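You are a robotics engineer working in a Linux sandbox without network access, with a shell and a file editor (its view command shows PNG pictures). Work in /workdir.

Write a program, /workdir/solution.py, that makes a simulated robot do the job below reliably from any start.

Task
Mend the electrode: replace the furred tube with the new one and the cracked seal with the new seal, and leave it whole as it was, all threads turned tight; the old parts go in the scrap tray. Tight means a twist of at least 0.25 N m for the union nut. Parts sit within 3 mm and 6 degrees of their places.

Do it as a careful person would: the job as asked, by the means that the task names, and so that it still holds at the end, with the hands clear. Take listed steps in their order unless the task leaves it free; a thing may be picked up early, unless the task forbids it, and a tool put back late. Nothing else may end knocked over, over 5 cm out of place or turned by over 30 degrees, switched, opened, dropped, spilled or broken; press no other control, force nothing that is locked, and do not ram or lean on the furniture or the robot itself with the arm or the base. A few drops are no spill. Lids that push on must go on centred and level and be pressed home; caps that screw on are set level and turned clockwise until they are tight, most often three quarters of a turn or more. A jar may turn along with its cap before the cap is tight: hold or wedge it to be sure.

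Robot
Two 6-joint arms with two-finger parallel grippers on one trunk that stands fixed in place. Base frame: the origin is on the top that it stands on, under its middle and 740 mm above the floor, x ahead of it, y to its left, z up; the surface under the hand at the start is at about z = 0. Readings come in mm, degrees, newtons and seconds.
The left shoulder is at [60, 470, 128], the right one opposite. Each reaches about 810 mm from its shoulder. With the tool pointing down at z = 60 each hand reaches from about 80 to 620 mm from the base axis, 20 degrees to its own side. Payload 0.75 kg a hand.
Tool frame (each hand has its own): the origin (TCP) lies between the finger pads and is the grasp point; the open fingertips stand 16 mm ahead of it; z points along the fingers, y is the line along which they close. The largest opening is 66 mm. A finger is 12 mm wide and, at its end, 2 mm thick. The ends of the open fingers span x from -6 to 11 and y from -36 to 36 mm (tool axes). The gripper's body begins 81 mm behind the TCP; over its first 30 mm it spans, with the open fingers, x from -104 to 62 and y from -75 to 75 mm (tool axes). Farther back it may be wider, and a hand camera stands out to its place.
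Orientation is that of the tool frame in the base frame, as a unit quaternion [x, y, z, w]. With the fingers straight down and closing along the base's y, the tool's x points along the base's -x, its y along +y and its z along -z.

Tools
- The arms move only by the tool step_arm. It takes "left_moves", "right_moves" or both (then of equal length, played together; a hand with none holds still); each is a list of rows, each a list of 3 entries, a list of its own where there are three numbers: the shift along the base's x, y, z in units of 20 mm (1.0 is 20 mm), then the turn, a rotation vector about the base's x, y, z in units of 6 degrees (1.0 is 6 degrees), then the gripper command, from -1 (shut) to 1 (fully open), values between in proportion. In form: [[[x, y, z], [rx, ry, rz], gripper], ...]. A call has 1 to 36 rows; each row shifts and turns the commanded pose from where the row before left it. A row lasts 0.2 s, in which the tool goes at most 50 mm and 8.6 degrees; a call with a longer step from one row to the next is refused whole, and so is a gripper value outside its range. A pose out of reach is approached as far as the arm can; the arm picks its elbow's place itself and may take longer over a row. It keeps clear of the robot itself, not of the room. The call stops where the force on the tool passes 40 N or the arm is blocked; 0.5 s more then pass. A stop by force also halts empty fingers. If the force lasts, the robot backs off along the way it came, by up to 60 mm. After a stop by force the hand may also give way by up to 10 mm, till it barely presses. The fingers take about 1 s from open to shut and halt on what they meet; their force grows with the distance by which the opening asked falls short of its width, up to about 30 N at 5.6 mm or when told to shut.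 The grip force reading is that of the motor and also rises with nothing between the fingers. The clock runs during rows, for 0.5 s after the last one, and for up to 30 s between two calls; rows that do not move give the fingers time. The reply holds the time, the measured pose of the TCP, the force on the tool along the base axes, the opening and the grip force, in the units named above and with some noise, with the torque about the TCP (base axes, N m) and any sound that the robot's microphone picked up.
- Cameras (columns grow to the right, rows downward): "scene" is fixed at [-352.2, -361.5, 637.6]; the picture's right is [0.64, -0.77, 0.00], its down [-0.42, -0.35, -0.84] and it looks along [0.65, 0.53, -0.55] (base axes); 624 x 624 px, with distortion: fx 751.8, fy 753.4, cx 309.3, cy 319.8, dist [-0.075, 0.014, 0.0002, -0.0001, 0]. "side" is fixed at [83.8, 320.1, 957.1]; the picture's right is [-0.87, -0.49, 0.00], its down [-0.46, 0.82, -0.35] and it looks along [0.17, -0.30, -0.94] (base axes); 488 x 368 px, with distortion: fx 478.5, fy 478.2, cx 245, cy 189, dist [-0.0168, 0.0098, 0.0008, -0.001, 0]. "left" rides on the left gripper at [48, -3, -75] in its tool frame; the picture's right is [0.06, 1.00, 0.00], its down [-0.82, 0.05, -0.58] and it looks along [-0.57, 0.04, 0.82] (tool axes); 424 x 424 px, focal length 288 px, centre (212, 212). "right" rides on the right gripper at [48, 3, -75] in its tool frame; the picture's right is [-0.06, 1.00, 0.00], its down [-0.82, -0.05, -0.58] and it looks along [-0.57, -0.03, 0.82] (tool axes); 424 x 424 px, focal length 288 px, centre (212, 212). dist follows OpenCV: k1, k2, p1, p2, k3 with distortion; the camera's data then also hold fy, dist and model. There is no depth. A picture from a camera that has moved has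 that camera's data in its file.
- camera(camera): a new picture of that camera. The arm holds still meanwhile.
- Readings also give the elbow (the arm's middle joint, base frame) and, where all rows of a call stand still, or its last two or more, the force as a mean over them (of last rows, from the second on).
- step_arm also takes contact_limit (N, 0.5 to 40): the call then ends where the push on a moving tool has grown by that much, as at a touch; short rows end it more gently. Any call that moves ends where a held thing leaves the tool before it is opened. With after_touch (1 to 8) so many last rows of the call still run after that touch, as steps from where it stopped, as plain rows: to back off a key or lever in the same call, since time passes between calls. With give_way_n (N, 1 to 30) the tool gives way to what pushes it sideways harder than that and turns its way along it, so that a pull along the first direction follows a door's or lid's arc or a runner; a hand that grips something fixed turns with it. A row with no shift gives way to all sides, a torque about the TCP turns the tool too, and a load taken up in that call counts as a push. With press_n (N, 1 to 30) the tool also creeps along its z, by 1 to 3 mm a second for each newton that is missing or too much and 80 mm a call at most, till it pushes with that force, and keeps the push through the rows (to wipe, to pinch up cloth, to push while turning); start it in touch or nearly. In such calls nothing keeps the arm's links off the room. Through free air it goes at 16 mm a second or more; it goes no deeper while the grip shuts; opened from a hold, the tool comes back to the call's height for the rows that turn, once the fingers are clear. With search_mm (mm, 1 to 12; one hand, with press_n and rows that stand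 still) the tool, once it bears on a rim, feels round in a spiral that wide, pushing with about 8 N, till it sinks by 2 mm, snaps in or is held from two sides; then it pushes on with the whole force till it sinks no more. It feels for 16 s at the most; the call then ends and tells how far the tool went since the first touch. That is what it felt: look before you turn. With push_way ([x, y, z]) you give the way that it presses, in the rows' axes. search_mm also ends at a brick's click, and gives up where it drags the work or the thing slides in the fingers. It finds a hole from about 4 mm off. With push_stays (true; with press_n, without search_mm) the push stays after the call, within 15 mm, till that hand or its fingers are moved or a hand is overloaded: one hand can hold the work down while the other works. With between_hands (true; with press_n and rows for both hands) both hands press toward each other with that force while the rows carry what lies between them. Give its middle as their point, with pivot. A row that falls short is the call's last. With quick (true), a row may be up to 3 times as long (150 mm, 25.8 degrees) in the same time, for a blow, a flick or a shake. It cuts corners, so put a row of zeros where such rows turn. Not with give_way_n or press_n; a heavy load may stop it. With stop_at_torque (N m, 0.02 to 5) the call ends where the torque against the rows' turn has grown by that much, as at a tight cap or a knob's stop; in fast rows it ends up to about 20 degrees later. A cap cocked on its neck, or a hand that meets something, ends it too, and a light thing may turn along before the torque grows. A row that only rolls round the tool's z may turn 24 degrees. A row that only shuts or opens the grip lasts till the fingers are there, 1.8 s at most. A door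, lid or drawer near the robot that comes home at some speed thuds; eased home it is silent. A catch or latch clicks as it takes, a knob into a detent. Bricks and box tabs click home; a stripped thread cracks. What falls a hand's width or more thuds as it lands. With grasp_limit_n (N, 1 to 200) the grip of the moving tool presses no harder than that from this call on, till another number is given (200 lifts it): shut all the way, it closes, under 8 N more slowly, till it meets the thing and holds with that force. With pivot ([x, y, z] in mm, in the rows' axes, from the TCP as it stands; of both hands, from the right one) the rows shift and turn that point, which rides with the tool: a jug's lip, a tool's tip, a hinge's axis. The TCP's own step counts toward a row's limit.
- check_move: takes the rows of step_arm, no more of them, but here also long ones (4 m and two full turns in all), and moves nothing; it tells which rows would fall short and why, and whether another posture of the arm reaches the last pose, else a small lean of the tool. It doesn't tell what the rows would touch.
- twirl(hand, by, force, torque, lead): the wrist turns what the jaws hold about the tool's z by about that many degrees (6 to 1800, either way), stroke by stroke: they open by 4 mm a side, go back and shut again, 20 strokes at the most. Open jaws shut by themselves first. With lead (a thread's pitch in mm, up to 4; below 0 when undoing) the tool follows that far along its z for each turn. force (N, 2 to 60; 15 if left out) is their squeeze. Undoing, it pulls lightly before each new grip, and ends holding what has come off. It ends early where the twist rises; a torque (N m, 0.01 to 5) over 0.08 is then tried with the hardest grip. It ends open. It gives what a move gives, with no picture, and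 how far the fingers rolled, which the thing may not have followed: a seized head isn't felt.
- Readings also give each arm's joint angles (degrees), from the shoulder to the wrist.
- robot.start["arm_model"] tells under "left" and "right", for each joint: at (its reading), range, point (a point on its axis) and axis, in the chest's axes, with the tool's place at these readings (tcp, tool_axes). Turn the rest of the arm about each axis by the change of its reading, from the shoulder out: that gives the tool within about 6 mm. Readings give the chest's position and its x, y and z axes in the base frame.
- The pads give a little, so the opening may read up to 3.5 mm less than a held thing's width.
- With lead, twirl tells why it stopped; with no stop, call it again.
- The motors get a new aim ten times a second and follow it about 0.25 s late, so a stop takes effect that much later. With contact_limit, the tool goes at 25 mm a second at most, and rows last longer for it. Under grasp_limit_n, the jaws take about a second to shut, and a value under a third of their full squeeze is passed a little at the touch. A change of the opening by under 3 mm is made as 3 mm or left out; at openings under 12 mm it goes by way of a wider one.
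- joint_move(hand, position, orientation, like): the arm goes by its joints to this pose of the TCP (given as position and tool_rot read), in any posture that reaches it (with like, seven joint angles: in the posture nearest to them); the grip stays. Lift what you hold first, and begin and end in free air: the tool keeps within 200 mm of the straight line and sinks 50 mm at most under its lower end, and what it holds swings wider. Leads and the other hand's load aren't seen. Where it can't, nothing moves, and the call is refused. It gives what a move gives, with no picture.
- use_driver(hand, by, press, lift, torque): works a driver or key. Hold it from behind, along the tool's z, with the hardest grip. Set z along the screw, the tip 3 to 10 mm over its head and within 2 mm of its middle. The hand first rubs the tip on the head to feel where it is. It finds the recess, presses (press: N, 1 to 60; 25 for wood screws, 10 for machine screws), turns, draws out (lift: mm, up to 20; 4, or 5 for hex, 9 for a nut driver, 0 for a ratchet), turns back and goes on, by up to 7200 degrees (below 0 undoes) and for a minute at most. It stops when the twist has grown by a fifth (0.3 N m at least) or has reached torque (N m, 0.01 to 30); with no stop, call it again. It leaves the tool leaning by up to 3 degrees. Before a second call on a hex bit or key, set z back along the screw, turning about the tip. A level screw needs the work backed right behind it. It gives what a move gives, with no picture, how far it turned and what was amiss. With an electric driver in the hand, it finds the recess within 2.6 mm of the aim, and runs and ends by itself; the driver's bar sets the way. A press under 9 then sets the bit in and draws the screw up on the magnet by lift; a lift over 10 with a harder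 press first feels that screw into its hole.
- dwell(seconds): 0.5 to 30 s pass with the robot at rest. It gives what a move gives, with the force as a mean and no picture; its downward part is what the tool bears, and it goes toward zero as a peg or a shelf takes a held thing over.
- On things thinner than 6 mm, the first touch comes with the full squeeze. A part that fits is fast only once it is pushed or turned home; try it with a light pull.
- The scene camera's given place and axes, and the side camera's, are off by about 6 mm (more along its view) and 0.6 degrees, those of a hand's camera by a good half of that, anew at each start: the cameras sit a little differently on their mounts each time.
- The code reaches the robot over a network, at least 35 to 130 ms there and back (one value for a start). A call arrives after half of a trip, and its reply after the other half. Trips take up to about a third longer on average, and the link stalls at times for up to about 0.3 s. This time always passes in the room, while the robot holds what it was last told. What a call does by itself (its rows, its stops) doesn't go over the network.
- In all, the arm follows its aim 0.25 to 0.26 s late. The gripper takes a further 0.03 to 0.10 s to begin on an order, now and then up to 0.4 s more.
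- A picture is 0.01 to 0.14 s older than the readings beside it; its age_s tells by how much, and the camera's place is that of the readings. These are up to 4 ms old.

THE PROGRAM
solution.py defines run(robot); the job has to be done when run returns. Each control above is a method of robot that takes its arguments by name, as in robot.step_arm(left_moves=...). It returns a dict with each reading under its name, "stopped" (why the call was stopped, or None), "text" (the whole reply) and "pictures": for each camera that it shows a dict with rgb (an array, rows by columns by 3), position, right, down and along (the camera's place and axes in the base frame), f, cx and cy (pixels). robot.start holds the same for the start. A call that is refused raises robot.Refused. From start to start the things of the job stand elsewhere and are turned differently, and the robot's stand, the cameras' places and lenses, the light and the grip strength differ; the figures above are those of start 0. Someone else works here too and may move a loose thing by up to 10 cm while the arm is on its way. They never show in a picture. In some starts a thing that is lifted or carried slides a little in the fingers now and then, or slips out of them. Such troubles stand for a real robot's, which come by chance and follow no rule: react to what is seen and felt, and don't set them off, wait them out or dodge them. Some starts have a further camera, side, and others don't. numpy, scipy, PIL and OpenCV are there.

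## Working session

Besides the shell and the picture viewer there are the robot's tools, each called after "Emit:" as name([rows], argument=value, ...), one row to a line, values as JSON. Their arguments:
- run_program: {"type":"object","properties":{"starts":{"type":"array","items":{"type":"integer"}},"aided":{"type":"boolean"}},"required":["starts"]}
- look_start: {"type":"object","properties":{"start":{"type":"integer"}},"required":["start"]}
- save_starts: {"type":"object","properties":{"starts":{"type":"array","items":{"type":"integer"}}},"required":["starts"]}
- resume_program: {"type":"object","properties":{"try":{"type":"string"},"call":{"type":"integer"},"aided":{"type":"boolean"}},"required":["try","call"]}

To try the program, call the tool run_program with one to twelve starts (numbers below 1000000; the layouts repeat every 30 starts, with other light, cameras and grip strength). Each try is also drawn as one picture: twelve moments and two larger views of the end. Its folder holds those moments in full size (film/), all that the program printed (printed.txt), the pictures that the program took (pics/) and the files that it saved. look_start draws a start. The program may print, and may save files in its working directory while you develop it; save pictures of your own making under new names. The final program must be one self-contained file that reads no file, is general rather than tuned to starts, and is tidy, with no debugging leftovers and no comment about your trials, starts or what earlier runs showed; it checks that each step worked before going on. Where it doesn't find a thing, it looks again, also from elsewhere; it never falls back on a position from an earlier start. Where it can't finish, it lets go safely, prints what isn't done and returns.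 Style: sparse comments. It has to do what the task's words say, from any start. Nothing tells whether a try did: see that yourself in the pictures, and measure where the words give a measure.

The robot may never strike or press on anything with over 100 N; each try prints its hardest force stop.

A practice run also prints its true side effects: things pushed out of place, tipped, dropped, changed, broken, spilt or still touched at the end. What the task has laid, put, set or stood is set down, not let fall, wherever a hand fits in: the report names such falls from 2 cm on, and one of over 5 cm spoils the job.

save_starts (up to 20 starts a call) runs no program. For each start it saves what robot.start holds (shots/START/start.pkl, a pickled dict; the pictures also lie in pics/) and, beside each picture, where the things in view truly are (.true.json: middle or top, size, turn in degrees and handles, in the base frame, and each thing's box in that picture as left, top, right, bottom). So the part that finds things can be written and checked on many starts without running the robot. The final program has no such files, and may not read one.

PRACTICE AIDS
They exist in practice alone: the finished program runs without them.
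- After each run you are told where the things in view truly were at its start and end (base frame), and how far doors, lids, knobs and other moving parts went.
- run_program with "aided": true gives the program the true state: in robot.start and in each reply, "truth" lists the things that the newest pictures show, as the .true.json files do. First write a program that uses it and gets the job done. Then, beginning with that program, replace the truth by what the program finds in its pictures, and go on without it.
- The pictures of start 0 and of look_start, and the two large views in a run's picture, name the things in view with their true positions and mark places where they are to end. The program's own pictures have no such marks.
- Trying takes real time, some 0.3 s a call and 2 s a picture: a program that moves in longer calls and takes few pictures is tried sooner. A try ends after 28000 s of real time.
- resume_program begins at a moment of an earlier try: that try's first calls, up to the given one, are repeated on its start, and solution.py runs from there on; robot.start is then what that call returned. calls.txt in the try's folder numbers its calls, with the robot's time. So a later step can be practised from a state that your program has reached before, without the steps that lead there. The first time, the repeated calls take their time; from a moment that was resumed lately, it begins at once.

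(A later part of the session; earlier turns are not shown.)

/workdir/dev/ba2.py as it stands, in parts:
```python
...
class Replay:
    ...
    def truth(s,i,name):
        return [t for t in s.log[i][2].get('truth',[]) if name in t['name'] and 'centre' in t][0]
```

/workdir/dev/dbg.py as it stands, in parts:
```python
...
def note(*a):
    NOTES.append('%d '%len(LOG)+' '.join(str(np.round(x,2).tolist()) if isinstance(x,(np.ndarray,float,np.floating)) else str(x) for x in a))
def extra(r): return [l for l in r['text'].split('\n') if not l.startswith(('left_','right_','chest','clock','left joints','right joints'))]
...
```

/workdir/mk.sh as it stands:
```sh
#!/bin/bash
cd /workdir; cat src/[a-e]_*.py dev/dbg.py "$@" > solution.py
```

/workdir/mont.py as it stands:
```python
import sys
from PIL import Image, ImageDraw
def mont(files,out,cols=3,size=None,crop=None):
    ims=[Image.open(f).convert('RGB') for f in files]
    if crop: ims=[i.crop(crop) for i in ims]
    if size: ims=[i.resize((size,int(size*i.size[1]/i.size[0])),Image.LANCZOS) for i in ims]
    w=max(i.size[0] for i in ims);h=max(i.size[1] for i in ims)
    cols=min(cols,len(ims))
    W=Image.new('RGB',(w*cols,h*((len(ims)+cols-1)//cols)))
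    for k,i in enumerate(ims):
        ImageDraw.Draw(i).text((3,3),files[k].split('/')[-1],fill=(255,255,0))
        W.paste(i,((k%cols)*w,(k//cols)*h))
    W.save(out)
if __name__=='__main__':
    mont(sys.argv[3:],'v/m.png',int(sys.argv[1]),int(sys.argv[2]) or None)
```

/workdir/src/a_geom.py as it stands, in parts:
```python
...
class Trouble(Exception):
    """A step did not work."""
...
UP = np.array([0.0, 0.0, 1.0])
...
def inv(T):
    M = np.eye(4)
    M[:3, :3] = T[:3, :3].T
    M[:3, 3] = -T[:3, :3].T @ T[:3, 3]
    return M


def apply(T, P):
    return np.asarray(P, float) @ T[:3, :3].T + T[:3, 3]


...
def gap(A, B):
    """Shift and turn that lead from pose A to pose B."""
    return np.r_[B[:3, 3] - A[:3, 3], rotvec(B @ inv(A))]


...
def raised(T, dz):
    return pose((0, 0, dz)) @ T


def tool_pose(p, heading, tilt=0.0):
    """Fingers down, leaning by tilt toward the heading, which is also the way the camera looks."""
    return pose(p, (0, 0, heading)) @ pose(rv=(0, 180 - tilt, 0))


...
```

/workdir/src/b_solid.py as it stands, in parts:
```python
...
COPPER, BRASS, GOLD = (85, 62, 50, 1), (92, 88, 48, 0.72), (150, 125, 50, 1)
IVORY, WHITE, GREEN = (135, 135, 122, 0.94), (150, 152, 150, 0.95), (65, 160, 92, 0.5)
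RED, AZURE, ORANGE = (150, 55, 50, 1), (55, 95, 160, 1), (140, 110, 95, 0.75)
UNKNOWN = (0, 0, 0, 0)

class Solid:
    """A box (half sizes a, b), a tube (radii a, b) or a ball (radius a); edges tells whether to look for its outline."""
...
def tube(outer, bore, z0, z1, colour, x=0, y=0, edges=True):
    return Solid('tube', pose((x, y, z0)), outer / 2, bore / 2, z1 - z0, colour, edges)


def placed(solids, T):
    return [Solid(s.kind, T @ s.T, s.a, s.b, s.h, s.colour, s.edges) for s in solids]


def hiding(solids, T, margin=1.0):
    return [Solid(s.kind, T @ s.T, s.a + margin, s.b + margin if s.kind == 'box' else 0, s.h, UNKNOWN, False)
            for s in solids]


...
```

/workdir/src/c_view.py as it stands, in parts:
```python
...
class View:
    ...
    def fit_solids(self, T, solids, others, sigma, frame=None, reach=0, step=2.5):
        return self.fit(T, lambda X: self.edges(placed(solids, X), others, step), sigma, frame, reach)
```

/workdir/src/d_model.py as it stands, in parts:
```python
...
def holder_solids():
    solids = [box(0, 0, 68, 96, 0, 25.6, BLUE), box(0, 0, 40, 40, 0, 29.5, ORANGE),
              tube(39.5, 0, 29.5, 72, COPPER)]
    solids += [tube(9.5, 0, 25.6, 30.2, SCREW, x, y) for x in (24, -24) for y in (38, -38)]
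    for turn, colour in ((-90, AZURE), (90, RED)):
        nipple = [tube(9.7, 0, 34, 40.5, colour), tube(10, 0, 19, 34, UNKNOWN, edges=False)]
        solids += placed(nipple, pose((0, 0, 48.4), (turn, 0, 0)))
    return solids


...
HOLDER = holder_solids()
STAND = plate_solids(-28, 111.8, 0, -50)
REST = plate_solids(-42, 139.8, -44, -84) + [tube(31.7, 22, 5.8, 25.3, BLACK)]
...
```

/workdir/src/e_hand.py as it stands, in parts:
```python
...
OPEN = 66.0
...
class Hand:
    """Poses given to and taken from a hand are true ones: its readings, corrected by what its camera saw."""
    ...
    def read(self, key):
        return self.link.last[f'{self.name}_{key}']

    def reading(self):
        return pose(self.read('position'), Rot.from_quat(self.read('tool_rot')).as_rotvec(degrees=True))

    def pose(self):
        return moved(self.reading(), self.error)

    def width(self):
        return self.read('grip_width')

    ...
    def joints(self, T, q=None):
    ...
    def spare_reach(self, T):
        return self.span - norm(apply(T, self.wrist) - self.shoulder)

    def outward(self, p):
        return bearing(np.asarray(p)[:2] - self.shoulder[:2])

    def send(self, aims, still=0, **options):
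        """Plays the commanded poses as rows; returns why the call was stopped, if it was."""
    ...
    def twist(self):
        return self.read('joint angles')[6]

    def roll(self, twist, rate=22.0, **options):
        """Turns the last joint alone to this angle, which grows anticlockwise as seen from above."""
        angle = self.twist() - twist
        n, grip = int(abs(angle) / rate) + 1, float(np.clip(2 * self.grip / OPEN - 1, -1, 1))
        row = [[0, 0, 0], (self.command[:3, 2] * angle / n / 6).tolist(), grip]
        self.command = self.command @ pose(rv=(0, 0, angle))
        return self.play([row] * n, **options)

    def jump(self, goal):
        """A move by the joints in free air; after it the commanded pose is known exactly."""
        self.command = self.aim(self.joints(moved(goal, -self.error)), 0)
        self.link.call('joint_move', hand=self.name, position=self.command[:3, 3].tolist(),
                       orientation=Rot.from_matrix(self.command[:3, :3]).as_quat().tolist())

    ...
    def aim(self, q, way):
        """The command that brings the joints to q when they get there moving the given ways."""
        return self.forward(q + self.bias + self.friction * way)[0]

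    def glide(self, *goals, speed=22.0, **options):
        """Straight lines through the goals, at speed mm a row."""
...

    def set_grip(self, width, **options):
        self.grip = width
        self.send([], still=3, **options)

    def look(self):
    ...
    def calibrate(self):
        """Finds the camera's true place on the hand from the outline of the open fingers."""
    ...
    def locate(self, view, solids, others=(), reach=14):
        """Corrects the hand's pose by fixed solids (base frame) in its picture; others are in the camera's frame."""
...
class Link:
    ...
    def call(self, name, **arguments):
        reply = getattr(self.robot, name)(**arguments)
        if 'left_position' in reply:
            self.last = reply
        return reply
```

```bash
cd /workdir; python - <<'E'
p='src/d_model.py'; s=open(p).read()
i=s.index('HEAD = ')
s=s[:i]+'''NUT = [tube(47, 0, 8, 36, UNKNOWN, edges=False), tube(46.5, 0, 36, 41, GOLD, edges=False),
       tube(44.2, 0, 42.1, 45.3, IVORY), tube(29.3, 21.4, 45.3, 69.5, IVORY)]
SHANK = [tube(20, 0, 0, 92, COPPER, edges=False), Solid('ball', pose((0, 0, 97)), 9.7, 0, 0, COPPER)]
HEAD = NUT + SHANK
OLD_TUBE = [tube(9, 0, 0, 85, UNKNOWN, edges=False)]
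OLD_SEAL = [tube(35, 25, 0, 6, RUBBER)]
NEW_TUBE = [tube(9, 5.5, 0, 85, WHITE)]
NEW_SEAL = [tube(35, 25, 0, 6, GREEN)]


'''
s=s.replace("tube(39.5, 0, 29.5, 72, COPPER)]","tube(39.5, 0, 29.5, 72, COPPER), tube(38, 0, 72, 85, UNKNOWN, edges=False)]")
open(p,'w').write(s)
p='src/b_solid.py'; s=open(p).read()
s=s.replace("UNKNOWN = (0, 0, 0, 0)","RUBBER, UNKNOWN = (45, 48, 48, 0.8), (0, 0, 0, 0)")
open(p,'w').write(s)
p='src/e_hand.py'; s=open(p).read()
s=s.replace('''    def set_grip(self, width, **options):
        self.grip = width
        self.send([], still=3, **options)
''','''    def relax(self):
        """Takes the wind-up out of the arm, so that it stays where it is."""
        self.send([self.aim(self.joints(self.reading()), 0)])

    def set_grip(self, width, force=200):
        self.grip = width
        self.send([], still=3, grasp_limit_n=force)
''')
open(p,'w').write(s)
E
cat > src/g_job.py <<'E'
# ---------------------------------------------------------------- the job

# Heights of a part's foot above the table.
HEAD_SEAT, HEAD_PARKED, TUBE_SEAT, SEAL_SEAT = 66, 5.8, 40, 82
NUT_TRAVEL = 7


class Site:
    """A fixture, and the loose things that are known to sit on it."""

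    def __init__(self, T, solids):
        self.T, self.fixed, self.loose, self.errors = T, solids, {}, {}

    def solids(self):
        return placed(self.fixed + [s for group in self.loose.values() for s in group], self.T)

    def put(self, name, solids, z, y=0):
        self.loose[name] = placed(solids, pose((0, y, z)))

    def at(self, z, y=0):
        return apply(self.T, (0, y, z))


class Grasp:
    """How a hand takes an upright part: the point pad of the tool meets the part's axis at this height."""

    def __init__(self, hand, solids, height, pad, tilt):
        self.hand, self.solids = hand, solids
        self.G = inv(tool_pose((0, 0, height), 0, tilt) @ pose(np.negative(pad)))

    def tool(self, foot):
        """The tool's pose for the part standing upright with its foot here."""
        return pose(foot, (0, 0, self.hand.outward(foot))) @ inv(self.G)

    def part(self):
        return self.hand.pose() @ self.G

    def foot(self):
        return self.part()[:3, 3]

    def settle(self, foot, **options):
        return self.hand.settle(self.tool(foot), self.G[:3, 3], **options)


class Job:
    def __init__(self, robot):
        self.link = Link(robot)
        self.hands = [Hand(self.link, 'left'), Hand(self.link, 'right')]

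    def park(self, hand):
        side = np.sign(hand.shoulder[1])
        hand.jump(tool_pose(hand.shoulder * [1, 1, 0] + (200, -140 * side, 280), -35 * side))

    def plan(self, solids, height, pad, feet, hands=None):
        """The hand and the least tilt with which a part can be brought to all these places."""
        for tilt, hand in itertools.product(range(0, 60), hands or self.hands):
            grasp = Grasp(hand, solids, height, pad, tilt)
            if all(hand.spare_reach(grasp.tool(foot)) > 18 for foot in feet):
                return grasp
        raise Trouble('the things stand out of reach')

    def sight(self, hand, site, held=None, reach=12):
        view = hand.look()
        others = []
        if held:
            C = inv(hand.mount)
            if any(s.edges for s in held.solids):
                T, share, count = view.fit_solids(C @ held.G, held.solids, (), (3, 1, 3, 1.5, 5, 0.01), frame=C, step=1.5)
                note('held', share, count, gap(held.G, hand.mount @ T))
                if share > 0.5:
                    held.G = hand.mount @ T
            others = hiding(held.solids, C @ held.G)
        ok = hand.locate(view, site.solids(), others, reach)
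        note('sight', ok, hand.error, held.foot() if held else '', truth(self.link.seen, 'shank', 'tube', 'seal'))
        if ok:
            site.errors[hand.name] = hand.error
        return ok

    def arrive(self, hand, site, goal, held=None):
        hand.error = site.errors.get(hand.name, hand.error)
        hand.glide(goal)
        if not self.sight(hand, site, held, reach=36):
            raise Trouble('lost sight of a fixture')

    def undo_nut(self):
        hand, holder = self.main, self.holder

        def at(z):
            return tool_pose(holder.at(z), hand.outward(holder.at(z)))

        hand.jump(at(215))
        hand.calibrate()
        self.arrive(hand, holder, at(215))
        hand.glide(at(135), speed=12)
        self.sight(hand, holder)
        hand.glide(at(110), speed=8)
        hand.settle(at(110))
        hand.relax()
        for _ in range(5):
            hand.roll(-160)
            hand.set_grip(0)
            hand.roll(160)
            hand.set_grip(OPEN)
        hand.roll(0)
        holder.put('nut', NUT, HEAD_SEAT + NUT_TRAVEL)

    def park_head(self):
        hand, holder, rest = self.main, self.holder, self.rest
        head = self.plan(HEAD, 98, (2, 0, 0), [holder.at(140)], [hand])
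        hand.glide(head.tool(holder.at(HEAD_SEAT)), speed=8)
        self.sight(hand, holder)
        head.settle(holder.at(HEAD_SEAT))
        hand.relax()
        hand.set_grip(0)
        head.G = inv(hand.pose()) @ pose(holder.at(HEAD_SEAT), (0, 0, hand.outward(holder.at(0))))
        hand.glide(head.tool(holder.at(90)), speed=5)
        hand.glide(head.tool(holder.at(145)), speed=10)
        del holder.loose['nut'], holder.loose['shank']
        hand.glide(head.tool(rest.at(145)))
        self.arrive(hand, rest, head.tool(rest.at(60)), head)
        hand.glide(head.tool(rest.at(36)), speed=8)
        self.sight(hand, rest, head)
        head.settle(rest.at(31))
        self.sight(hand, rest, head)
        head.settle(rest.at(31))
        hand.glide(head.tool(rest.at(15)), speed=4)
        self.sight(hand, rest, head)
        hand.glide(head.tool(rest.at(HEAD_PARKED - 3)), speed=4)
        self.sight(hand, rest, head)
        hand.relax()
        hand.set_grip(45)
        hand.glide(raised(hand.pose(), 110))
        rest.put('head', HEAD, HEAD_PARKED)


E
cat > dev/common.py <<'E'
_c2=Link.call
def _seen(self,name,**kw):
    r=_c2(self,name,**kw); self.seen=r; return r
Link.call=_seen
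def st(h,tag):
    r=h.link.last
    note(tag,h.width(),h.read('grasp_force'),h.pose()[:3,3],np.array(h.read('ft_force')),np.array(h.read('torque')),extra(r),truth(r,'nut','shank','tube','seal'))
def cam(link,c):
    r=link.call('camera',camera=c); note(c,truth(r,'nut','shank','tube','seal','tray'))
def true_survey(job):
    t={x['name']:x for x in job.link.last['truth'] if 'centre' in x}
    H=np.array(t['electrode holder']['centre'])*[1,1,0]
    job.holder=Site(pose(H),HOLDER); job.stand=Site(pose(H+[-20,-162,0]),STAND); job.rest=Site(pose(H+[90,232,0]),REST)
    job.holder.put('nut',NUT,66); job.holder.put('shank',SHANK,66)
    job.tray=pose(np.array(t['scrap tray']['centre'])*[1,1,0],(0,0,t['scrap tray']['yaw']+90))
    job.main=job.hands[0]
E
cat > dev/e8.py <<'E'
@wrapped
def run(robot):
    job=Job(robot); true_survey(job); link=job.link
    job.park(job.hands[1]); job.undo_nut(); job.park_head()
    hand,holder=job.main,job.holder
    holder.put('tube',OLD_TUBE,40); holder.put('seal',OLD_SEAL,82)
    g=Grasp(hand,OLD_TUBE,74,(2.5,0,0),0)
    hand.glide(g.tool(holder.at(140)))
    job.arrive(hand,holder,g.tool(holder.at(85)))
    hand.glide(g.tool(holder.at(40)),speed=10); job.sight(hand,holder); g.settle(holder.at(40)); hand.relax()
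    hand.set_grip(0); st(hand,'grip')
    for z in (46,52,58,64,70,80,100,130):
        hand.glide(g.tool(holder.at(z)),speed=6); st(hand,'pull %d'%z)
    hand.look()
    # lay down
    C=apply(job.tray,(0,0,4)); h=hand.outward(C); d=np.array([np.cos(np.radians(h)),np.sin(np.radians(h)),0])
    end=C+40*d+UP*3
    def tool(theta,beta,lift=0):
        s,c=np.sin(np.radians(theta)),np.cos(np.radians(theta))
        return tool_pose(end+74*(UP*c-d*s)+UP*lift,h,beta)
    hand.glide(tool(35,35,130)); hand.look(); hand.glide(tool(35,35,10)); st(hand,'above'); hand.look(); cam(link,'scene')
    for th in (40,50,60,70,75):
        hand.glide(tool(th,35,-4),speed=5); st(hand,'pivot %d'%th)
    hand.look(); cam(link,'scene')
    hand.relax(); hand.set_grip(30); st(hand,'open'); hand.glide(tool(75,35,130)); hand.look(); cam(link,'scene')
    del holder.loose['tube']
    hand.set_grip(OPEN)
    g=Grasp(hand,OLD_SEAL,3.5,(3.4,0,13),0)
    hand.glide(g.tool(holder.at(150)))
    job.arrive(hand,holder,g.tool(holder.at(120)))
    hand.glide(g.tool(holder.at(82)),speed=8); job.sight(hand,holder); g.settle(holder.at(82),height=0.8); hand.relax()
    hand.set_grip(0,8); st(hand,'grip'); hand.look()
    for z in (88,94,100,120):
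        hand.glide(g.tool(holder.at(z)),speed=6); st(hand,'pull %d'%z)
    hand.look(); cam(link,'scene')
    hand.glide(g.tool(holder.at(120)+[0,-30,0])); hand.look()
E
sed -i 's/\[a-e\]/[a-g]/' mk.sh; ./mk.sh dev/common.py dev/e8.py
```

```text
(no output)
```

Emit:
run_program(starts=[0], aided=true)

```text
start 0: the program ran to its end; ended at 150 s after 119 calls; force stops 0; side effects: el seal old is still touched; picture: runs/014_start0/film.png
truly, at the start (base frame, mm): new tube middle [190.0, -62.0, 49.0], turned -90.0 degrees; new seal middle [190.0, -112.0, 17.0], turned -90.0 degrees; electrode shank middle [210.0, 100.0, 113.0], turned -90.0 degrees; spatter guard middle [210.0, 100.0, 122.0], turned -90.0 degrees; union nut middle [210.0, 100.0, 91.0], turned -90.0 degrees; electrode tip middle [210.0, 100.0, 162.0], turned -90.0 degrees; scrap tray top [320.0, -100.0, 4.0], turned -90.0 degrees; electrode holder middle [210.0, 100.0, 43.0], turned -90.0 degrees; scrap tray middle [320.0, -100.0, 13.0], turned -90.0 degrees; leaflet middle [540.0, 79.0, 133.0], turned -103.0 degrees
truly, at the end (base frame, mm): new tube middle [190.0, -62.0, 49.0], turned -90.0 degrees; new seal middle [190.0, -112.0, 17.0], turned -90.0 degrees; electrode shank middle [299.0, 332.0, 53.0], turned -51.0 degrees; spatter guard middle [299.0, 332.0, 62.0], turned 101.0 degrees; union nut middle [299.0, 332.0, 31.0], turned 101.0 degrees; electrode tip middle [299.0, 332.0, 102.0], turned -51.0 degrees; furred tube middle [317.0, -94.0, 9.0], turned -154.0 degrees; cracked seal middle [210.0, 70.0, 120.0], turned -91.0 degrees; scrap tray top [322.0, -104.0, 4.0], turned -90.0 degrees; electrode holder middle [210.0, 100.0, 43.0], turned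 -90.0 degrees; scrap tray middle [322.0, -104.0, 13.0], turned -90.0 degrees; leaflet middle [540.0, 79.0, 133.0], turned -103.0 degrees
```

```bash
cd /workdir; cat runs/014_start0/notes.txt | sed "s/'new tube[^']*', 'new seal[^']*', //" | cut -c1-260 | grep -v None; ls runs/014_start0/pics/*.png | tail -15
```

```text
5 sight True [-4.1, -5.37, 1.98, -2.29, -0.66, -1.03]  ['shank [210.0, 100.0, 113.0] t0']
7 sight True [-4.18, -5.87, 1.41, -2.2, -0.56, -0.83]  ['shank [210.0, 100.0, 113.0] t0']
32 sight True [-4.53, -4.54, 1.8, -2.52, -0.82, -0.83]  ['shank [210.0, 100.0, 113.0] t0']
44 held 0.99 91 [0.48, 0.29, -1.33, -0.21, -0.28, 0.0]
44 sight True [-0.13, -2.47, -0.49, -1.45, -1.31, -0.89] [301.47, 336.18, 57.08] ['shank [301.0, 335.0, 103.0] t1']
46 held 0.99 91 [-0.07, 0.03, -0.09, -0.04, -0.09, 0.0]
46 sight True [-0.41, -2.42, -0.61, -1.47, -1.44, -0.8] [298.45, 332.14, 33.43] ['shank [299.0, 332.0, 80.0] t0']
49 held 0.99 91 [0.09, -0.03, -0.05, 0.03, 0.06, -0.0]
49 sight True [-0.12, -2.77, -0.13, -1.5, -1.24, -0.83] [300.41, 331.83, 31.95] ['shank [300.0, 331.0, 78.0] t1']
51 held 0.99 91 [-0.06, -0.0, 0.03, 0.02, -0.04, 0.0]
51 sight True [-0.38, -3.0, -0.12, -1.35, -1.33, -0.89] [299.04, 331.6, 12.74] ['shank [299.0, 331.0, 59.0] t0']
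53 held 1.0 99 [6.9, -0.13, -0.36, 0.1, 4.78, -0.0]
53 sight True [-0.11, -2.96, 0.22, -1.33, -1.16, -0.89] [298.51, 332.05, 7.07] ['shank [301.0, 330.0, 53.0] t3']
59 sight True [-5.93, -5.2, 1.65, -2.36, -1.21, -0.92]  ['shank [299.0, 332.0, 53.0] t0', 'tube [210.0, 100.0, 83.0] t0', 'seal [210.0, 100.0, 85.0] t0']
61 sight True [-4.33, -6.14, 1.38, -2.02, -0.83, -0.91]  ['shank [299.0, 332.0, 53.0] t0', 'tube [210.0, 100.0, 83.0] t0', 'seal [210.0, 100.0, 85.0] t0']
68 grip 7.6 29.9 [211.97, 96.56, 112.68] [-0.7, 0.7, -0.2] [0.01, -0.08, -0.01] [] ['shank [299.0, 332.0, 53.0] t0', 'nut [299.0, 332.0, 31.0] t0', 'tube [211.0, 100.0, 83.0] t0', 'seal [210.0, 100.0, 85.0] t0']
69 pull 46 7.6 29.4 [211.47, 96.96, 117.68] [6.2, -12.4, -1.9] [-0.4, -0.11, 0.05] [] ['shank [299.0, 332.0, 53.0] t0', 'nut [299.0, 332.0, 31.0] t0', 'tube [210.0, 100.0, 88.0] t1', 'seal [210.0, 100.0, 85.0] t0']
70 pull 52 7.6 30.4 [211.47, 97.16, 123.78] [0.9, 0.2, -7.9] [-0.38, -0.09, -0.02] [] ['shank [299.0, 332.0, 53.0] t0', 'nut [299.0, 332.0, 31.0] t0', 'tube [211.0, 100.0, 94.0] t0', 'seal [210.0, 100.0, 85.0] t0']
71 pull 58 7.6 30.3 [211.27, 96.36, 129.98] [0.1, -2.4, -8.4] [-0.33, -0.21, -0.01] [] ['shank [299.0, 332.0, 53.0] t0', 'nut [299.0, 332.0, 31.0] t0', 'tube [210.0, 100.0, 100.0] t0', 'seal [210.0, 100.0, 85.0] t0']
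72 pull 64 7.6 29.8 [211.37, 96.46, 135.78] [0.5, -0.7, -6.7] [-0.3, -0.19, 0.01] [] ['shank [299.0, 332.0, 53.0] t0', 'nut [299.0, 332.0, 31.0] t0', 'tube [210.0, 100.0, 106.0] t0', 'seal [210.0, 100.0, 85.0] t0']
73 pull 70 7.6 30.2 [211.47, 95.76, 141.68] [0.0, -1.1, -7.3] [-0.28, -0.23, 0.01] [] ['shank [299.0, 332.0, 53.0] t0', 'nut [299.0, 332.0, 31.0] t0', 'tube [211.0, 99.0, 112.0] t0', 'seal [210.0, 100.0, 85.0] t0']
74 pull 80 7.6 29.4 [211.47, 95.86, 152.78] [0.1, -0.8, -7.5] [-0.37, -0.2, 0.03] [] ['shank [299.0, 332.0, 53.0] t0', 'nut [299.0, 332.0, 31.0] t0', 'tube [211.0, 99.0, 123.0] t0', 'seal [210.0, 100.0, 85.0] t0']
75 pull 100 7.6 30.3 [211.77, 95.46, 172.28] [0.4, -1.7, -6.5] [-0.33, -0.23, -0.01] [] ['shank [299.0, 332.0, 53.0] t0', 'nut [299.0, 332.0, 31.0] t0', 'tube [211.0, 99.0, 142.0] t0', 'seal [210.0, 100.0, 85.0] t0']
76 pull 130 7.6 30.1 [211.57, 95.56, 201.78] [0.4, -2.2, -7.3] [-0.35, -0.21, 0.01] [] ['shank [299.0, 332.0, 53.0] t0', 'nut [299.0, 332.0, 31.0] t0', 'tube [211.0, 99.0, 172.0] t0', 'seal [210.0, 100.0, 85.0] t0']
80 above 7.6 30.1 [318.17, -96.94, 70.68] [0.2, -1.3, 5.1] [0.35, 0.16, 0.03] [] ['shank [299.0, 332.0, 53.0] t0', 'nut [299.0, 332.0, 31.0] t0', 'tube [324.0, -109.0, 48.0] t35']
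82 scene ['shank [299.0, 332.0, 53.0] t0', 'nut [299.0, 332.0, 31.0] t0', 'tube [324.0, -109.0, 48.0] t35', 'seal [210.0, 100.0, 85.0] t0', 'tray [320.0, -100.0, 13.0] t0']
83 pivot 40 7.6 30.5 [317.57, -94.04, 61.78] [6.0, -13.0, 4.4] [0.24, 0.19, 0.01] [] ['shank [299.0, 332.0, 53.0] t0', 'nut [299.0, 332.0, 31.0] t0', 'tube [323.0, -107.0, 40.0] t36', 'seal [210.0, 100.0, 85.0] t0']
84 pivot 50 7.6 30.2 [314.47, -87.04, 53.98] [5.9, -11.9, 3.1] [0.24, 0.16, 0.05] [] ['shank [299.0, 332.0, 53.0] t0', 'nut [299.0, 332.0, 31.0] t0', 'tube [322.0, -102.0, 35.0] t47', 'seal [210.0, 100.0, 85.0] t0']
85 pivot 60 7.6 29.7 [310.87, -79.24, 38.18] [7.2, -13.3, 0.7] [0.18, 0.12, 0.04] [] ['shank [299.0, 332.0, 53.0] t0', 'nut [299.0, 332.0, 31.0] t0', 'tube [319.0, -97.0, 25.0] t66', 'seal [210.0, 100.0, 85.0] t0']
86 pivot 70 7.6 30.0 [309.27, -75.94, 30.48] [4.7, -13.1, 2.3] [0.13, 0.03, -0.1] [] ['shank [299.0, 332.0, 53.0] t0', 'nut [299.0, 332.0, 31.0] t0', 'tube [318.0, -95.0, 20.0] t74', 'seal [210.0, 100.0, 85.0] t0']
87 pivot 75 7.6 30.3 [308.77, -74.94, 27.88] [2.5, -4.9, 5.4] [0.14, 0.06, 0.01] [] ['shank [299.0, 332.0, 53.0] t0', 'nut [299.0, 332.0, 31.0] t0', 'tube [318.0, -95.0, 18.0] t77', 'seal [210.0, 100.0, 85.0] t0']
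89 scene ['shank [299.0, 332.0, 53.0] t0', 'nut [299.0, 332.0, 31.0] t0', 'tube [318.0, -95.0, 18.0] t77', 'seal [210.0, 100.0, 85.0] t0', 'tray [322.0, -104.0, 13.0] t0']
91 open 29.5 0.0 [307.67, -75.14, 27.78] [-0.3, -1.1, 0.2] [-0.01, -0.05, -0.04] [] ['shank [299.0, 332.0, 53.0] t0', 'nut [299.0, 332.0, 31.0] t0', 'tube [317.0, -94.0, 9.0] t90', 'seal [210.0, 100.0, 85.0] t0']
94 scene ['shank [299.0, 332.0, 53.0] t0', 'nut [299.0, 332.0, 31.0] t0', 'tube [317.0, -94.0, 9.0] t90', 'seal [210.0, 100.0, 85.0] t0', 'tray [322.0, -104.0, 13.0] t0']
98 sight True [-4.79, -5.65, 1.3, -2.22, -0.98, -1.01]  ['shank [299.0, 332.0, 53.0] t0', 'tube [317.0, -94.0, 9.0] t90', 'seal [210.0, 100.0, 85.0] t0']
100 sight True [-4.56, -6.08, 1.69, -2.17, -0.95, -0.92]  ['shank [299.0, 332.0, 53.0] t0', 'tube [317.0, -94.0, 9.0] t90', 'seal [210.0, 100.0, 85.0] t0']
110 grip 34.2 8.0 [211.54, 96.72, 98.49] [0.8, -1.3, -0.5] [0.08, -0.04, -0.1] [] ['shank [299.0, 332.0, 53.0] t0', 'nut [299.0, 332.0, 31.0] t0', 'tube [317.0, -94.0, 9.0] t90', 'seal [211.0, 100.0, 85.0] t0']
112 pull 88 34.2 7.3 [211.84, 96.92, 99.79] [4.7, -11.4, -3.3] [-0.12, 0.04, -0.03] [] ['shank [299.0, 332.0, 53.0] t0', 'nut [299.0, 332.0, 31.0] t0', 'tube [317.0, -94.0, 9.0] t90', 'seal [211.0, 100.0, 86.0] t0']
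113 pull 94 34.2 7.8 [212.34, 97.22, 106.79] [2.2, -5.6, -4.4] [0.19, 0.01, 0.01] [] ['shank [299.0, 332.0, 53.0] t0', 'nut [299.0, 332.0, 31.0] t0', 'tube [317.0, -94.0, 9.0] t90', 'seal [212.0, 100.0, 93.0] t0']
114 pull 100 34.2 7.5 [211.94, 97.22, 112.29] [0.6, -0.9, -8.3] [-0.32, -0.21, -0.01] [] ['shank [299.0, 332.0, 53.0] t0', 'nut [299.0, 332.0, 31.0] t0', 'tube [317.0, -94.0, 9.0] t90', 'seal [211.0, 100.0, 99.0] t1']
115 pull 120 34.2 8.4 [212.04, 96.02, 133.39] [0.2, -0.5, -7.2] [-0.35, -0.21, -0.02] [] ['shank [299.0, 332.0, 53.0] t0', 'nut [299.0, 332.0, 31.0] t0', 'tube [317.0, -94.0, 9.0] t90', 'seal [212.0, 99.0, 120.0] t1']
117 scene ['shank [299.0, 332.0, 53.0] t0', 'nut [299.0, 332.0, 31.0] t0', 'tube [317.0, -94.0, 9.0] t90', 'seal [212.0, 99.0, 120.0] t1', 'tray [322.0, -104.0, 13.0] t0']
runs/014_start0/pics/078_left.png
runs/014_start0/pics/096_left.png
runs/014_start0/pics/099_left.png
runs/014_start0/pics/101_left.png
runs/014_start0/pics/102_scene.png
runs/014_start0/pics/108_left.png
runs/014_start0/pics/109_scene.png
runs/014_start0/pics/113_left.png
runs/014_start0/pics/114_scene.png
runs/014_start0/pics/118_left.png
runs/014_start0/pics/121_left.png
runs/014_start0/pics/133_left.png
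runs/014_start0/pics/139_left.png
runs/014_start0/pics/140_scene.png
runs/014_start0/pics/142_left.png
```

```bash
cd /workdir; python - <<'E'
import cv2,numpy as np
P='runs/014_start0/pics/'
ims=[cv2.resize(cv2.imread(P+f)[y:y+200,112:312],None,fx=3,fy=3,interpolation=cv2.INTER_CUBIC) for f,y in (('096_left.png',30),('118_left.png',50),('121_left.png',70),('133_left.png',70),('139_left.png',40),('142_left.png',0))]
cv2.imwrite('v/m2.png',np.vstack([np.hstack(ims[:3]),np.hstack(ims[3:])]))
E
P=runs/014_start0/pics; python mont.py 3 600 $P/099_left.png $P/101_left.png $P/102_scene.png $P/108_left.png $P/113_left.png $P/114_scene.png
```

```text
(no output)
```

View /workdir/v/m2.png

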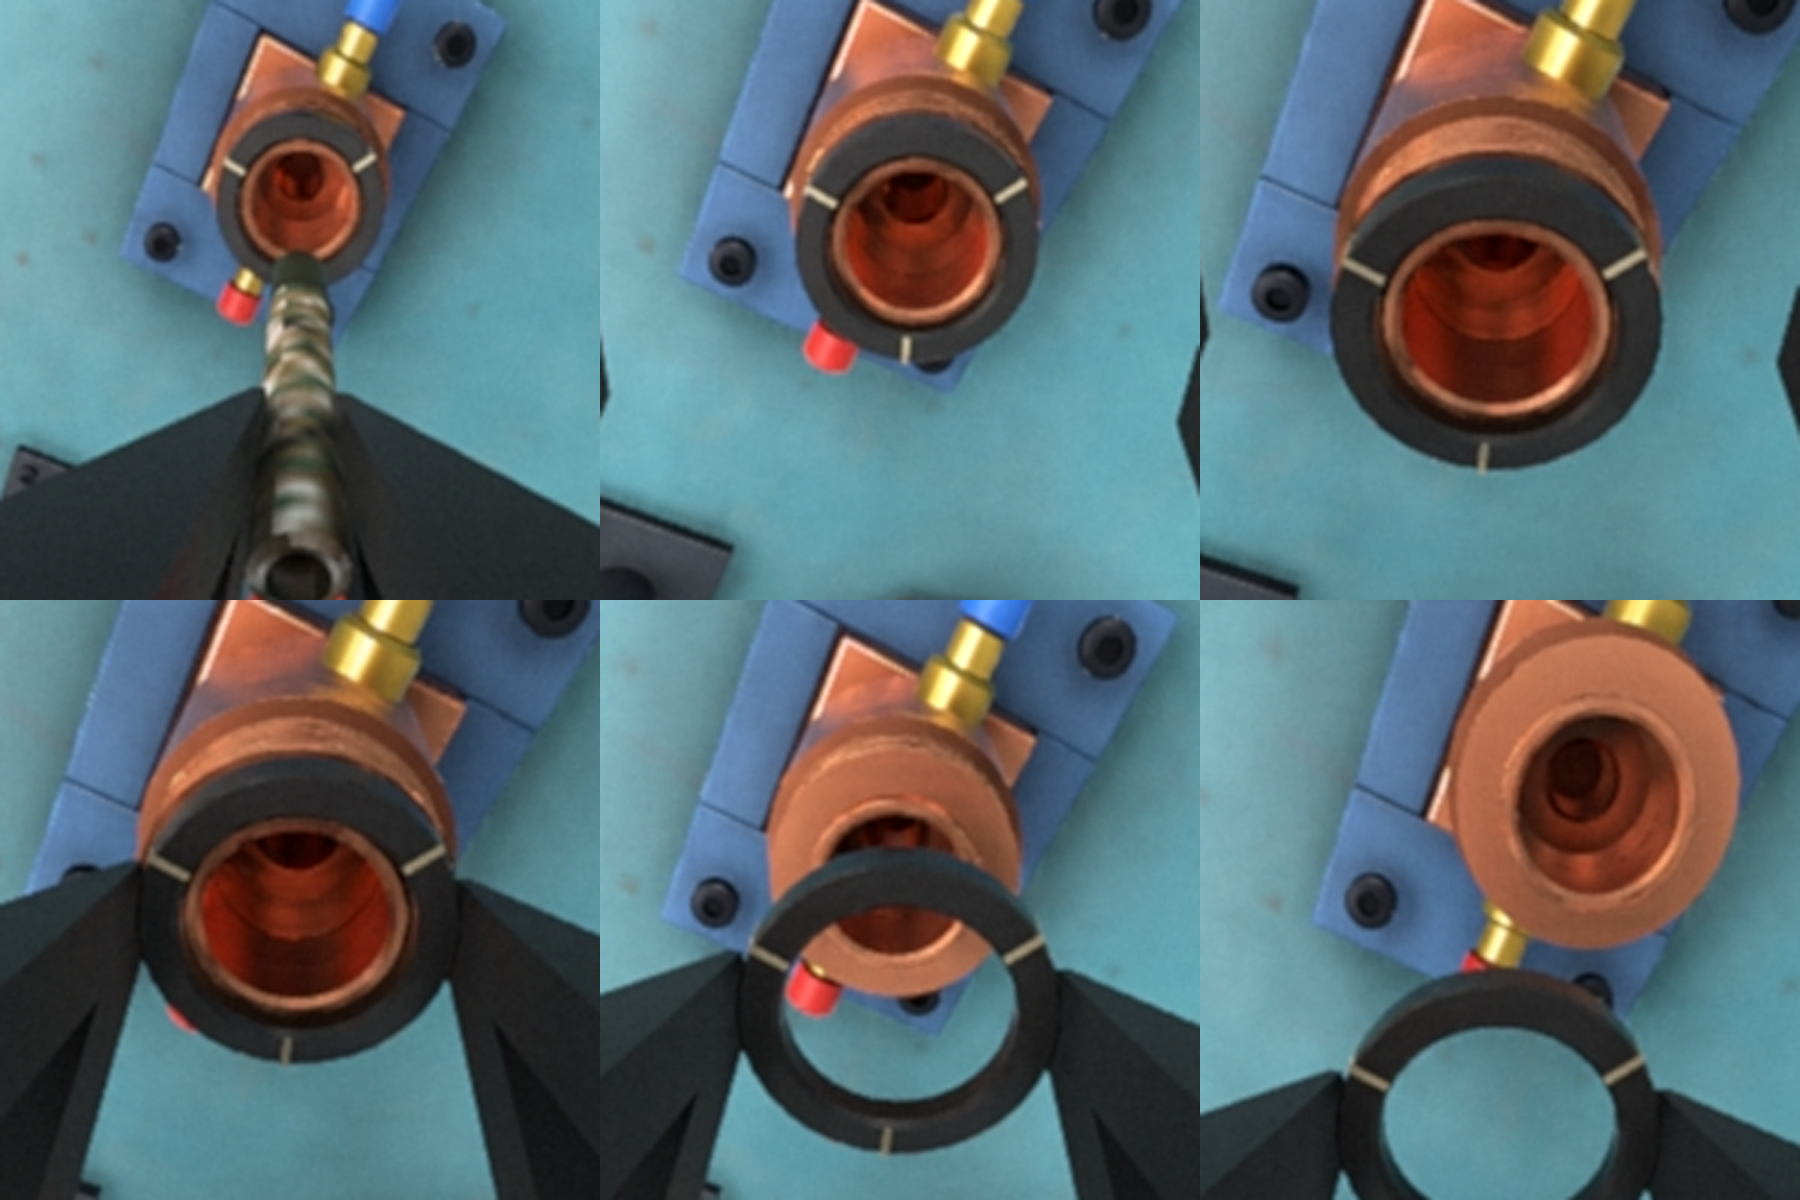

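View /workdir/v/m.png

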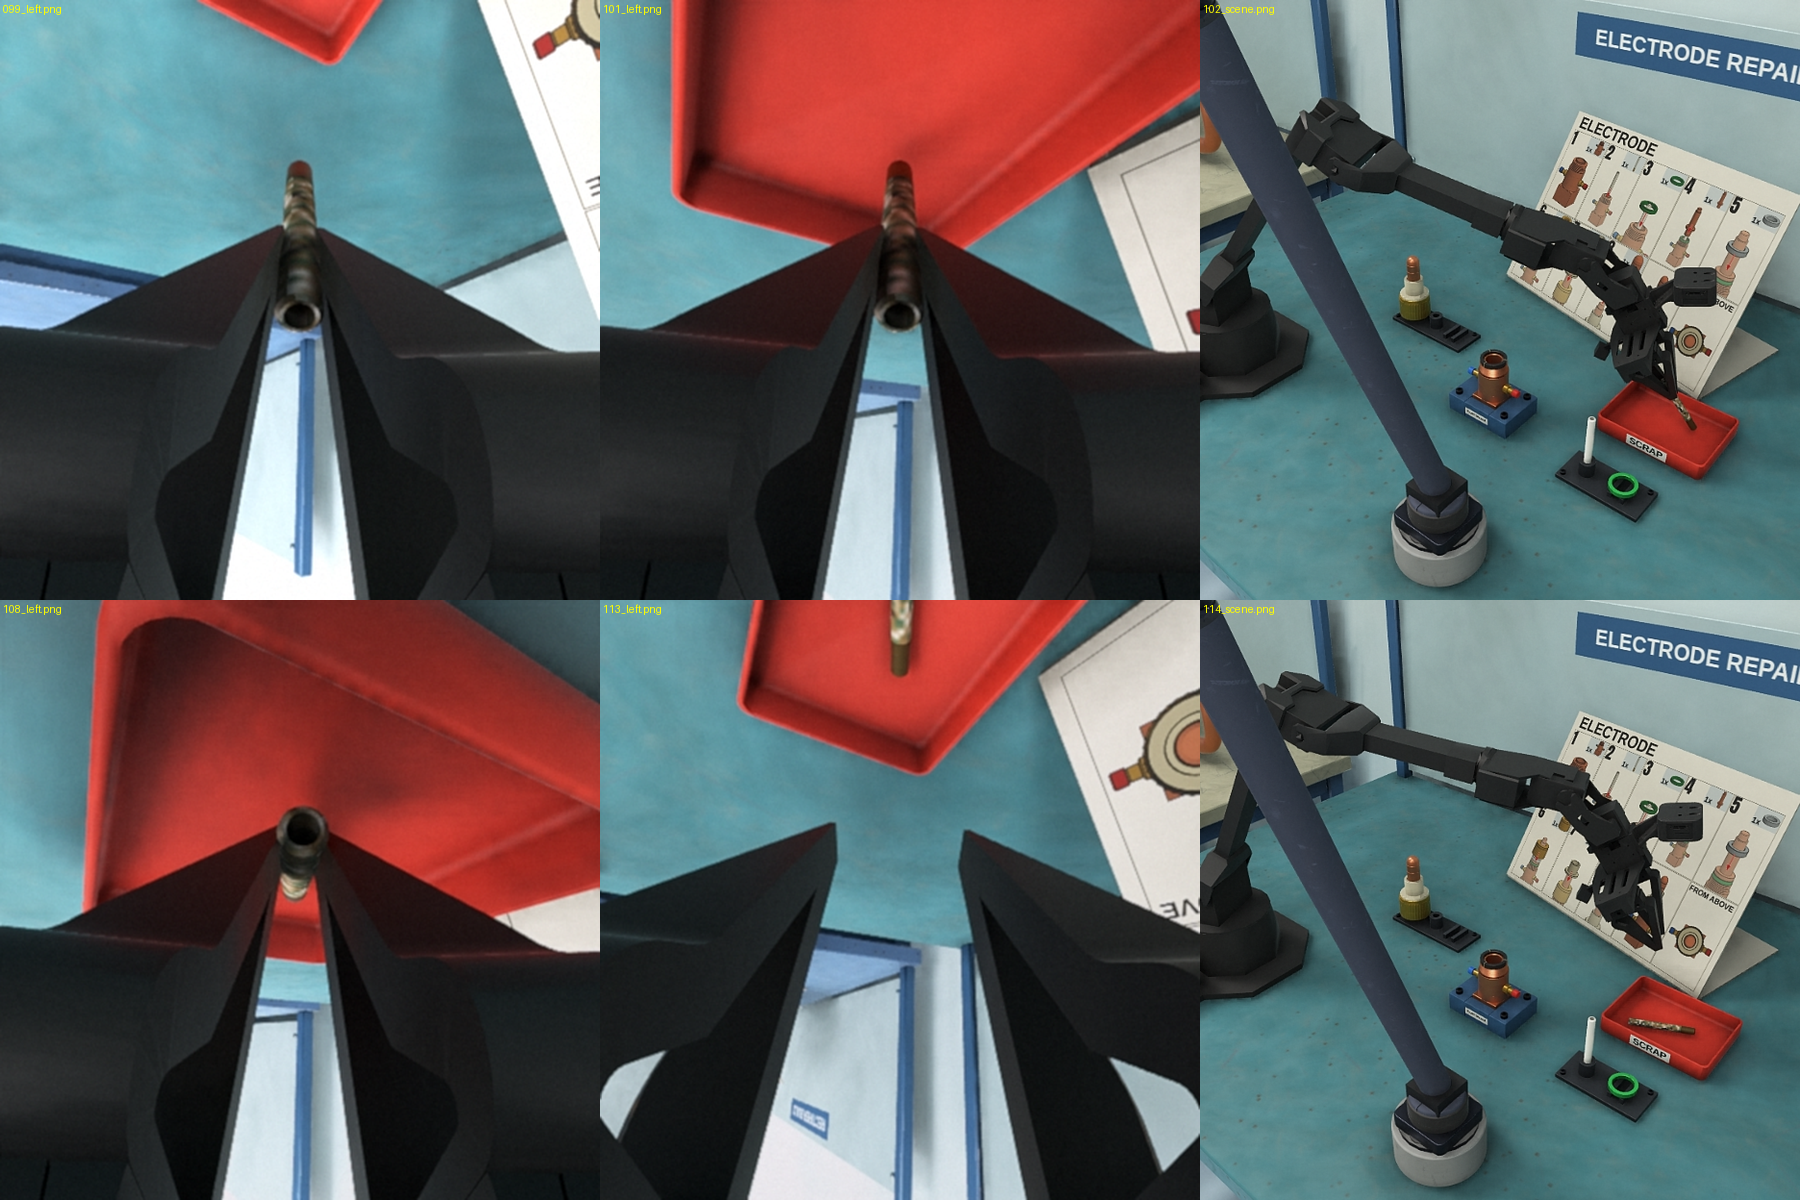

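```bash
cd /workdir; cat > dev/e9.py <<'E'
def first_half(job):
    link=job.link
    job.park(job.hands[1]); job.undo_nut(); job.park_head()
    hand,holder=job.main,job.holder
    holder.put('tube',OLD_TUBE,40); holder.put('seal',OLD_SEAL,82)
    g=Grasp(hand,OLD_TUBE,74,(2.5,0,0),0)
    hand.glide(g.tool(holder.at(140)))
    job.arrive(hand,holder,g.tool(holder.at(85)))
    hand.glide(g.tool(holder.at(40)),speed=10); g.settle(holder.at(40),across=1.2); hand.relax()
    hand.set_grip(0)
    hand.glide(g.tool(holder.at(130)),speed=10)
    C=apply(job.tray,(0,0,4)); h=hand.outward(C); d=np.array([np.cos(np.radians(h)),np.sin(np.radians(h)),0])
    end=C+40*d+UP*3
    def tool(theta,beta,lift=0):
        s,c=np.sin(np.radians(theta)),np.cos(np.radians(theta))
        return tool_pose(end+74*(UP*c-d*s)+UP*lift,h,beta)
    hand.glide(tool(35,35,130),tool(35,35,10))
    hand.glide(*[tool(th,35,-4) for th in (40,50,60,70,75)],speed=5)
    hand.relax(); hand.set_grip(30); hand.glide(tool(75,35,130))
    del holder.loose['tube']
    hand.set_grip(OPEN)
    g=Grasp(hand,OLD_SEAL,3.5,(3.4,0,13),16)
    hand.glide(g.tool(holder.at(150)))
    job.arrive(hand,holder,g.tool(holder.at(120)))
    hand.glide(g.tool(holder.at(82)),speed=8); job.sight(hand,holder); g.settle(holder.at(82),height=0.8); hand.relax()
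    hand.set_grip(0,8); st(hand,'grip')
    hand.glide(g.tool(holder.at(120)),speed=6); del holder.loose['seal']
    P=C+np.cross(UP,d)*28
    hand.glide(g.tool(P+UP*116),g.tool(P+UP*20)); hand.glide(g.tool(P-UP*3),speed=6); st(hand,'down'); hand.relax(); hand.set_grip(45); st(hand,'open')
    hand.glide(g.tool(P+UP*150)); hand.set_grip(OPEN)
@wrapped
def run(robot):
    job=Job(robot); true_survey(job); link=job.link
    first_half(job)
    hand,holder,stand,rest=job.main,job.holder,job.stand,job.rest
    note('SECOND HALF')
    stand.put('tube',NEW_TUBE,5.8); stand.put('seal',NEW_SEAL,14,-50)
    g=Grasp(hand,NEW_TUBE,70,(2.5,0,0),0)
    job.arrive(hand,stand,g.tool(stand.at(70)))
    hand.glide(g.tool(stand.at(5.8)),speed=10); job.sight(hand,stand); g.settle(stand.at(5.8)); hand.relax()
    hand.set_grip(0); st(hand,'grip')
    g.G=inv(hand.pose())@pose(stand.at(5.8),(0,0,hand.outward(stand.at(0))))
    del stand.loose['tube']
    hand.glide(g.tool(stand.at(40)),speed=6); job.sight(hand,stand,g)
    hand.glide(g.tool(stand.at(105)))
    job.arrive(hand,holder,g.tool(holder.at(105)),g)
    g.settle(holder.at(92),across=1.5); job.sight(hand,holder,g)
    hand.glide(g.tool(holder.at(70)),speed=5); job.sight(hand,holder,g); g.settle(holder.at(69)); job.sight(hand,holder,g)
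    for z in (62,55,48,41,36):
        hand.glide(g.tool(holder.at(z)),speed=4); st(hand,'in %d'%z); note(g.foot())
    job.sight(hand,holder,g)
    hand.relax(); hand.set_grip(OPEN); st(hand,'open'); holder.put('tube',NEW_TUBE,40); job.sight(hand,holder)
    hand.glide(raised(hand.pose(),60))
    g=Grasp(hand,NEW_SEAL,3.5,(3.4,0,13),5)
    hand.glide(g.tool(stand.at(150,-50)))
    job.arrive(hand,stand,g.tool(stand.at(70,-50)))
    hand.glide(g.tool(stand.at(22,-50)),speed=10); job.sight(hand,stand); hand.glide(g.tool(stand.at(14,-50)),speed=5); g.settle(stand.at(14,-50),height=0.8); hand.relax()
    hand.set_grip(0,8); st(hand,'grip')
    g.G=inv(hand.pose())@pose(stand.at(14,-50),(0,0,hand.outward(stand.at(0,-50))))
    del stand.loose['seal']
    hand.glide(g.tool(stand.at(60,-50)),speed=10); job.sight(hand,stand,g)
    hand.glide(g.tool(stand.at(145,-50)))
    job.arrive(hand,holder,g.tool(holder.at(140)),g)
    g.settle(holder.at(135),across=2)
    hand.glide(g.tool(holder.at(90)),speed=6); job.sight(hand,holder,g); g.settle(holder.at(88),across=0.5); job.sight(hand,holder,g)
    hand.glide(g.tool(holder.at(78)),speed=3); st(hand,'down'); job.sight(hand,holder,g)
    hand.relax(); hand.set_grip(OPEN); st(hand,'open'); holder.put('seal',NEW_SEAL,82); job.sight(hand,holder)
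    hand.glide(raised(hand.pose(),80)); job.sight(hand,holder)
    head=Grasp(hand,HEAD,98,(2,0,0),0)
    hand.glide(head.tool(rest.at(90)))
    job.arrive(hand,rest,head.tool(rest.at(45)))
    hand.glide(head.tool(rest.at(5.8)),speed=8); job.sight(hand,rest); head.settle(rest.at(5.8)); hand.relax(); hand.set_grip(0)
    head.G=inv(hand.pose())@pose(rest.at(5.8),(0,0,hand.outward(rest.at(0))))
    del rest.loose['head']
    hand.glide(head.tool(rest.at(40)),speed=6); job.sight(hand,rest,head)
    hand.glide(head.tool(rest.at(145)))
    job.arrive(hand,holder,head.tool(holder.at(142)),head)
    head.settle(holder.at(131)); job.sight(hand,holder,head); head.settle(holder.at(131))
    for z in (120,105,92):
        hand.glide(head.tool(holder.at(z)),speed=4); job.sight(hand,holder,head); st(hand,'head %d'%z)
    head.settle(holder.at(90))
    for z in (80,72,63):
        hand.glide(head.tool(holder.at(z)),speed=4); st(hand,'head %d'%z); note(head.foot())
    hand.relax(); hand.set_grip(OPEN); st(hand,'open')
    holder.loose={}; holder.put('nut',NUT,73); holder.put('shank',SHANK,66)
    def at(z): return tool_pose(holder.at(z), hand.outward(holder.at(z)))
    hand.glide(at(215)); hand.jump(at(215)); hand.glide(at(135),speed=12); job.sight(hand,holder)
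    hand.glide(at(110),speed=8); hand.settle(at(110)); hand.relax()
    for k in range(3):
        hand.roll(160); hand.set_grip(0); hand.roll(-160,stop_at_torque=0.4); st(hand,'stroke'); hand.set_grip(OPEN)
    for k in range(2):
        hand.roll(160); hand.set_grip(0)
        for a in range(150,-160,-10):
            s=hand.roll(a,rate=6); r=link.last; note(a,hand.twist(),hand.read('torque')[2],extra(r),[(t['centre'][2],t['yaw']) for t in r['truth'] if t['name']=='union nut'])
            if hand.read('torque')[2]>0.6: break
        hand.set_grip(OPEN)
        if a>-150: break
    hand.roll(0); hand.glide(at(240)); cam(link,'scene')
E
./mk.sh dev/common.py dev/e9.py
```

```text
(no output)
```

Emit:
run_program(starts=[0], aided=true)

```text
start 0: the program ran to its end; ended at 376 s after 293 calls; force stops 3, the hardest at 43 N; side effects: none; picture: runs/015_start0/film.png
truly, at the start (base frame, mm): new tube middle [190.0, -62.0, 49.0], turned -90.0 degrees; new seal middle [190.0, -112.0, 17.0], turned -90.0 degrees; electrode shank middle [210.0, 100.0, 113.0], turned -90.0 degrees; spatter guard middle [210.0, 100.0, 122.0], turned -90.0 degrees; union nut middle [210.0, 100.0, 91.0], turned -90.0 degrees; electrode tip middle [210.0, 100.0, 162.0], turned -90.0 degrees; scrap tray top [320.0, -100.0, 4.0], turned -90.0 degrees; electrode holder middle [210.0, 100.0, 43.0], turned -90.0 degrees; scrap tray middle [320.0, -100.0, 13.0], turned -90.0 degrees; leaflet middle [540.0, 79.0, 133.0], turned -103.0 degrees
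truly, at the end (base frame, mm): new tube middle [210.0, 101.0, 83.0], turned 129.0 degrees; new seal middle [190.0, -112.0, 17.0], turned -90.0 degrees; electrode shank middle [300.0, 332.0, 53.0], turned -51.0 degrees; spatter guard middle [300.0, 332.0, 62.0], turned 100.0 degrees; union nut middle [299.0, 332.0, 31.0], turned 101.0 degrees; electrode tip middle [295.0, 69.0, 10.0], turned 94.0 degrees; furred tube middle [304.0, -103.0, 9.0], turned 25.0 degrees; cracked seal middle [348.0, -90.0, 7.0], turned -86.0 degrees; scrap tray top [325.0, -105.0, 4.0], turned -90.0 degrees; electrode holder middle [210.0, 100.0, 43.0], turned -90.0 degrees; scrap tray middle [325.0, -105.0, 13.0], turned -90.0 degrees; leaflet middle [541.0, 78.0, 133.0], turned -103.0 degrees
```

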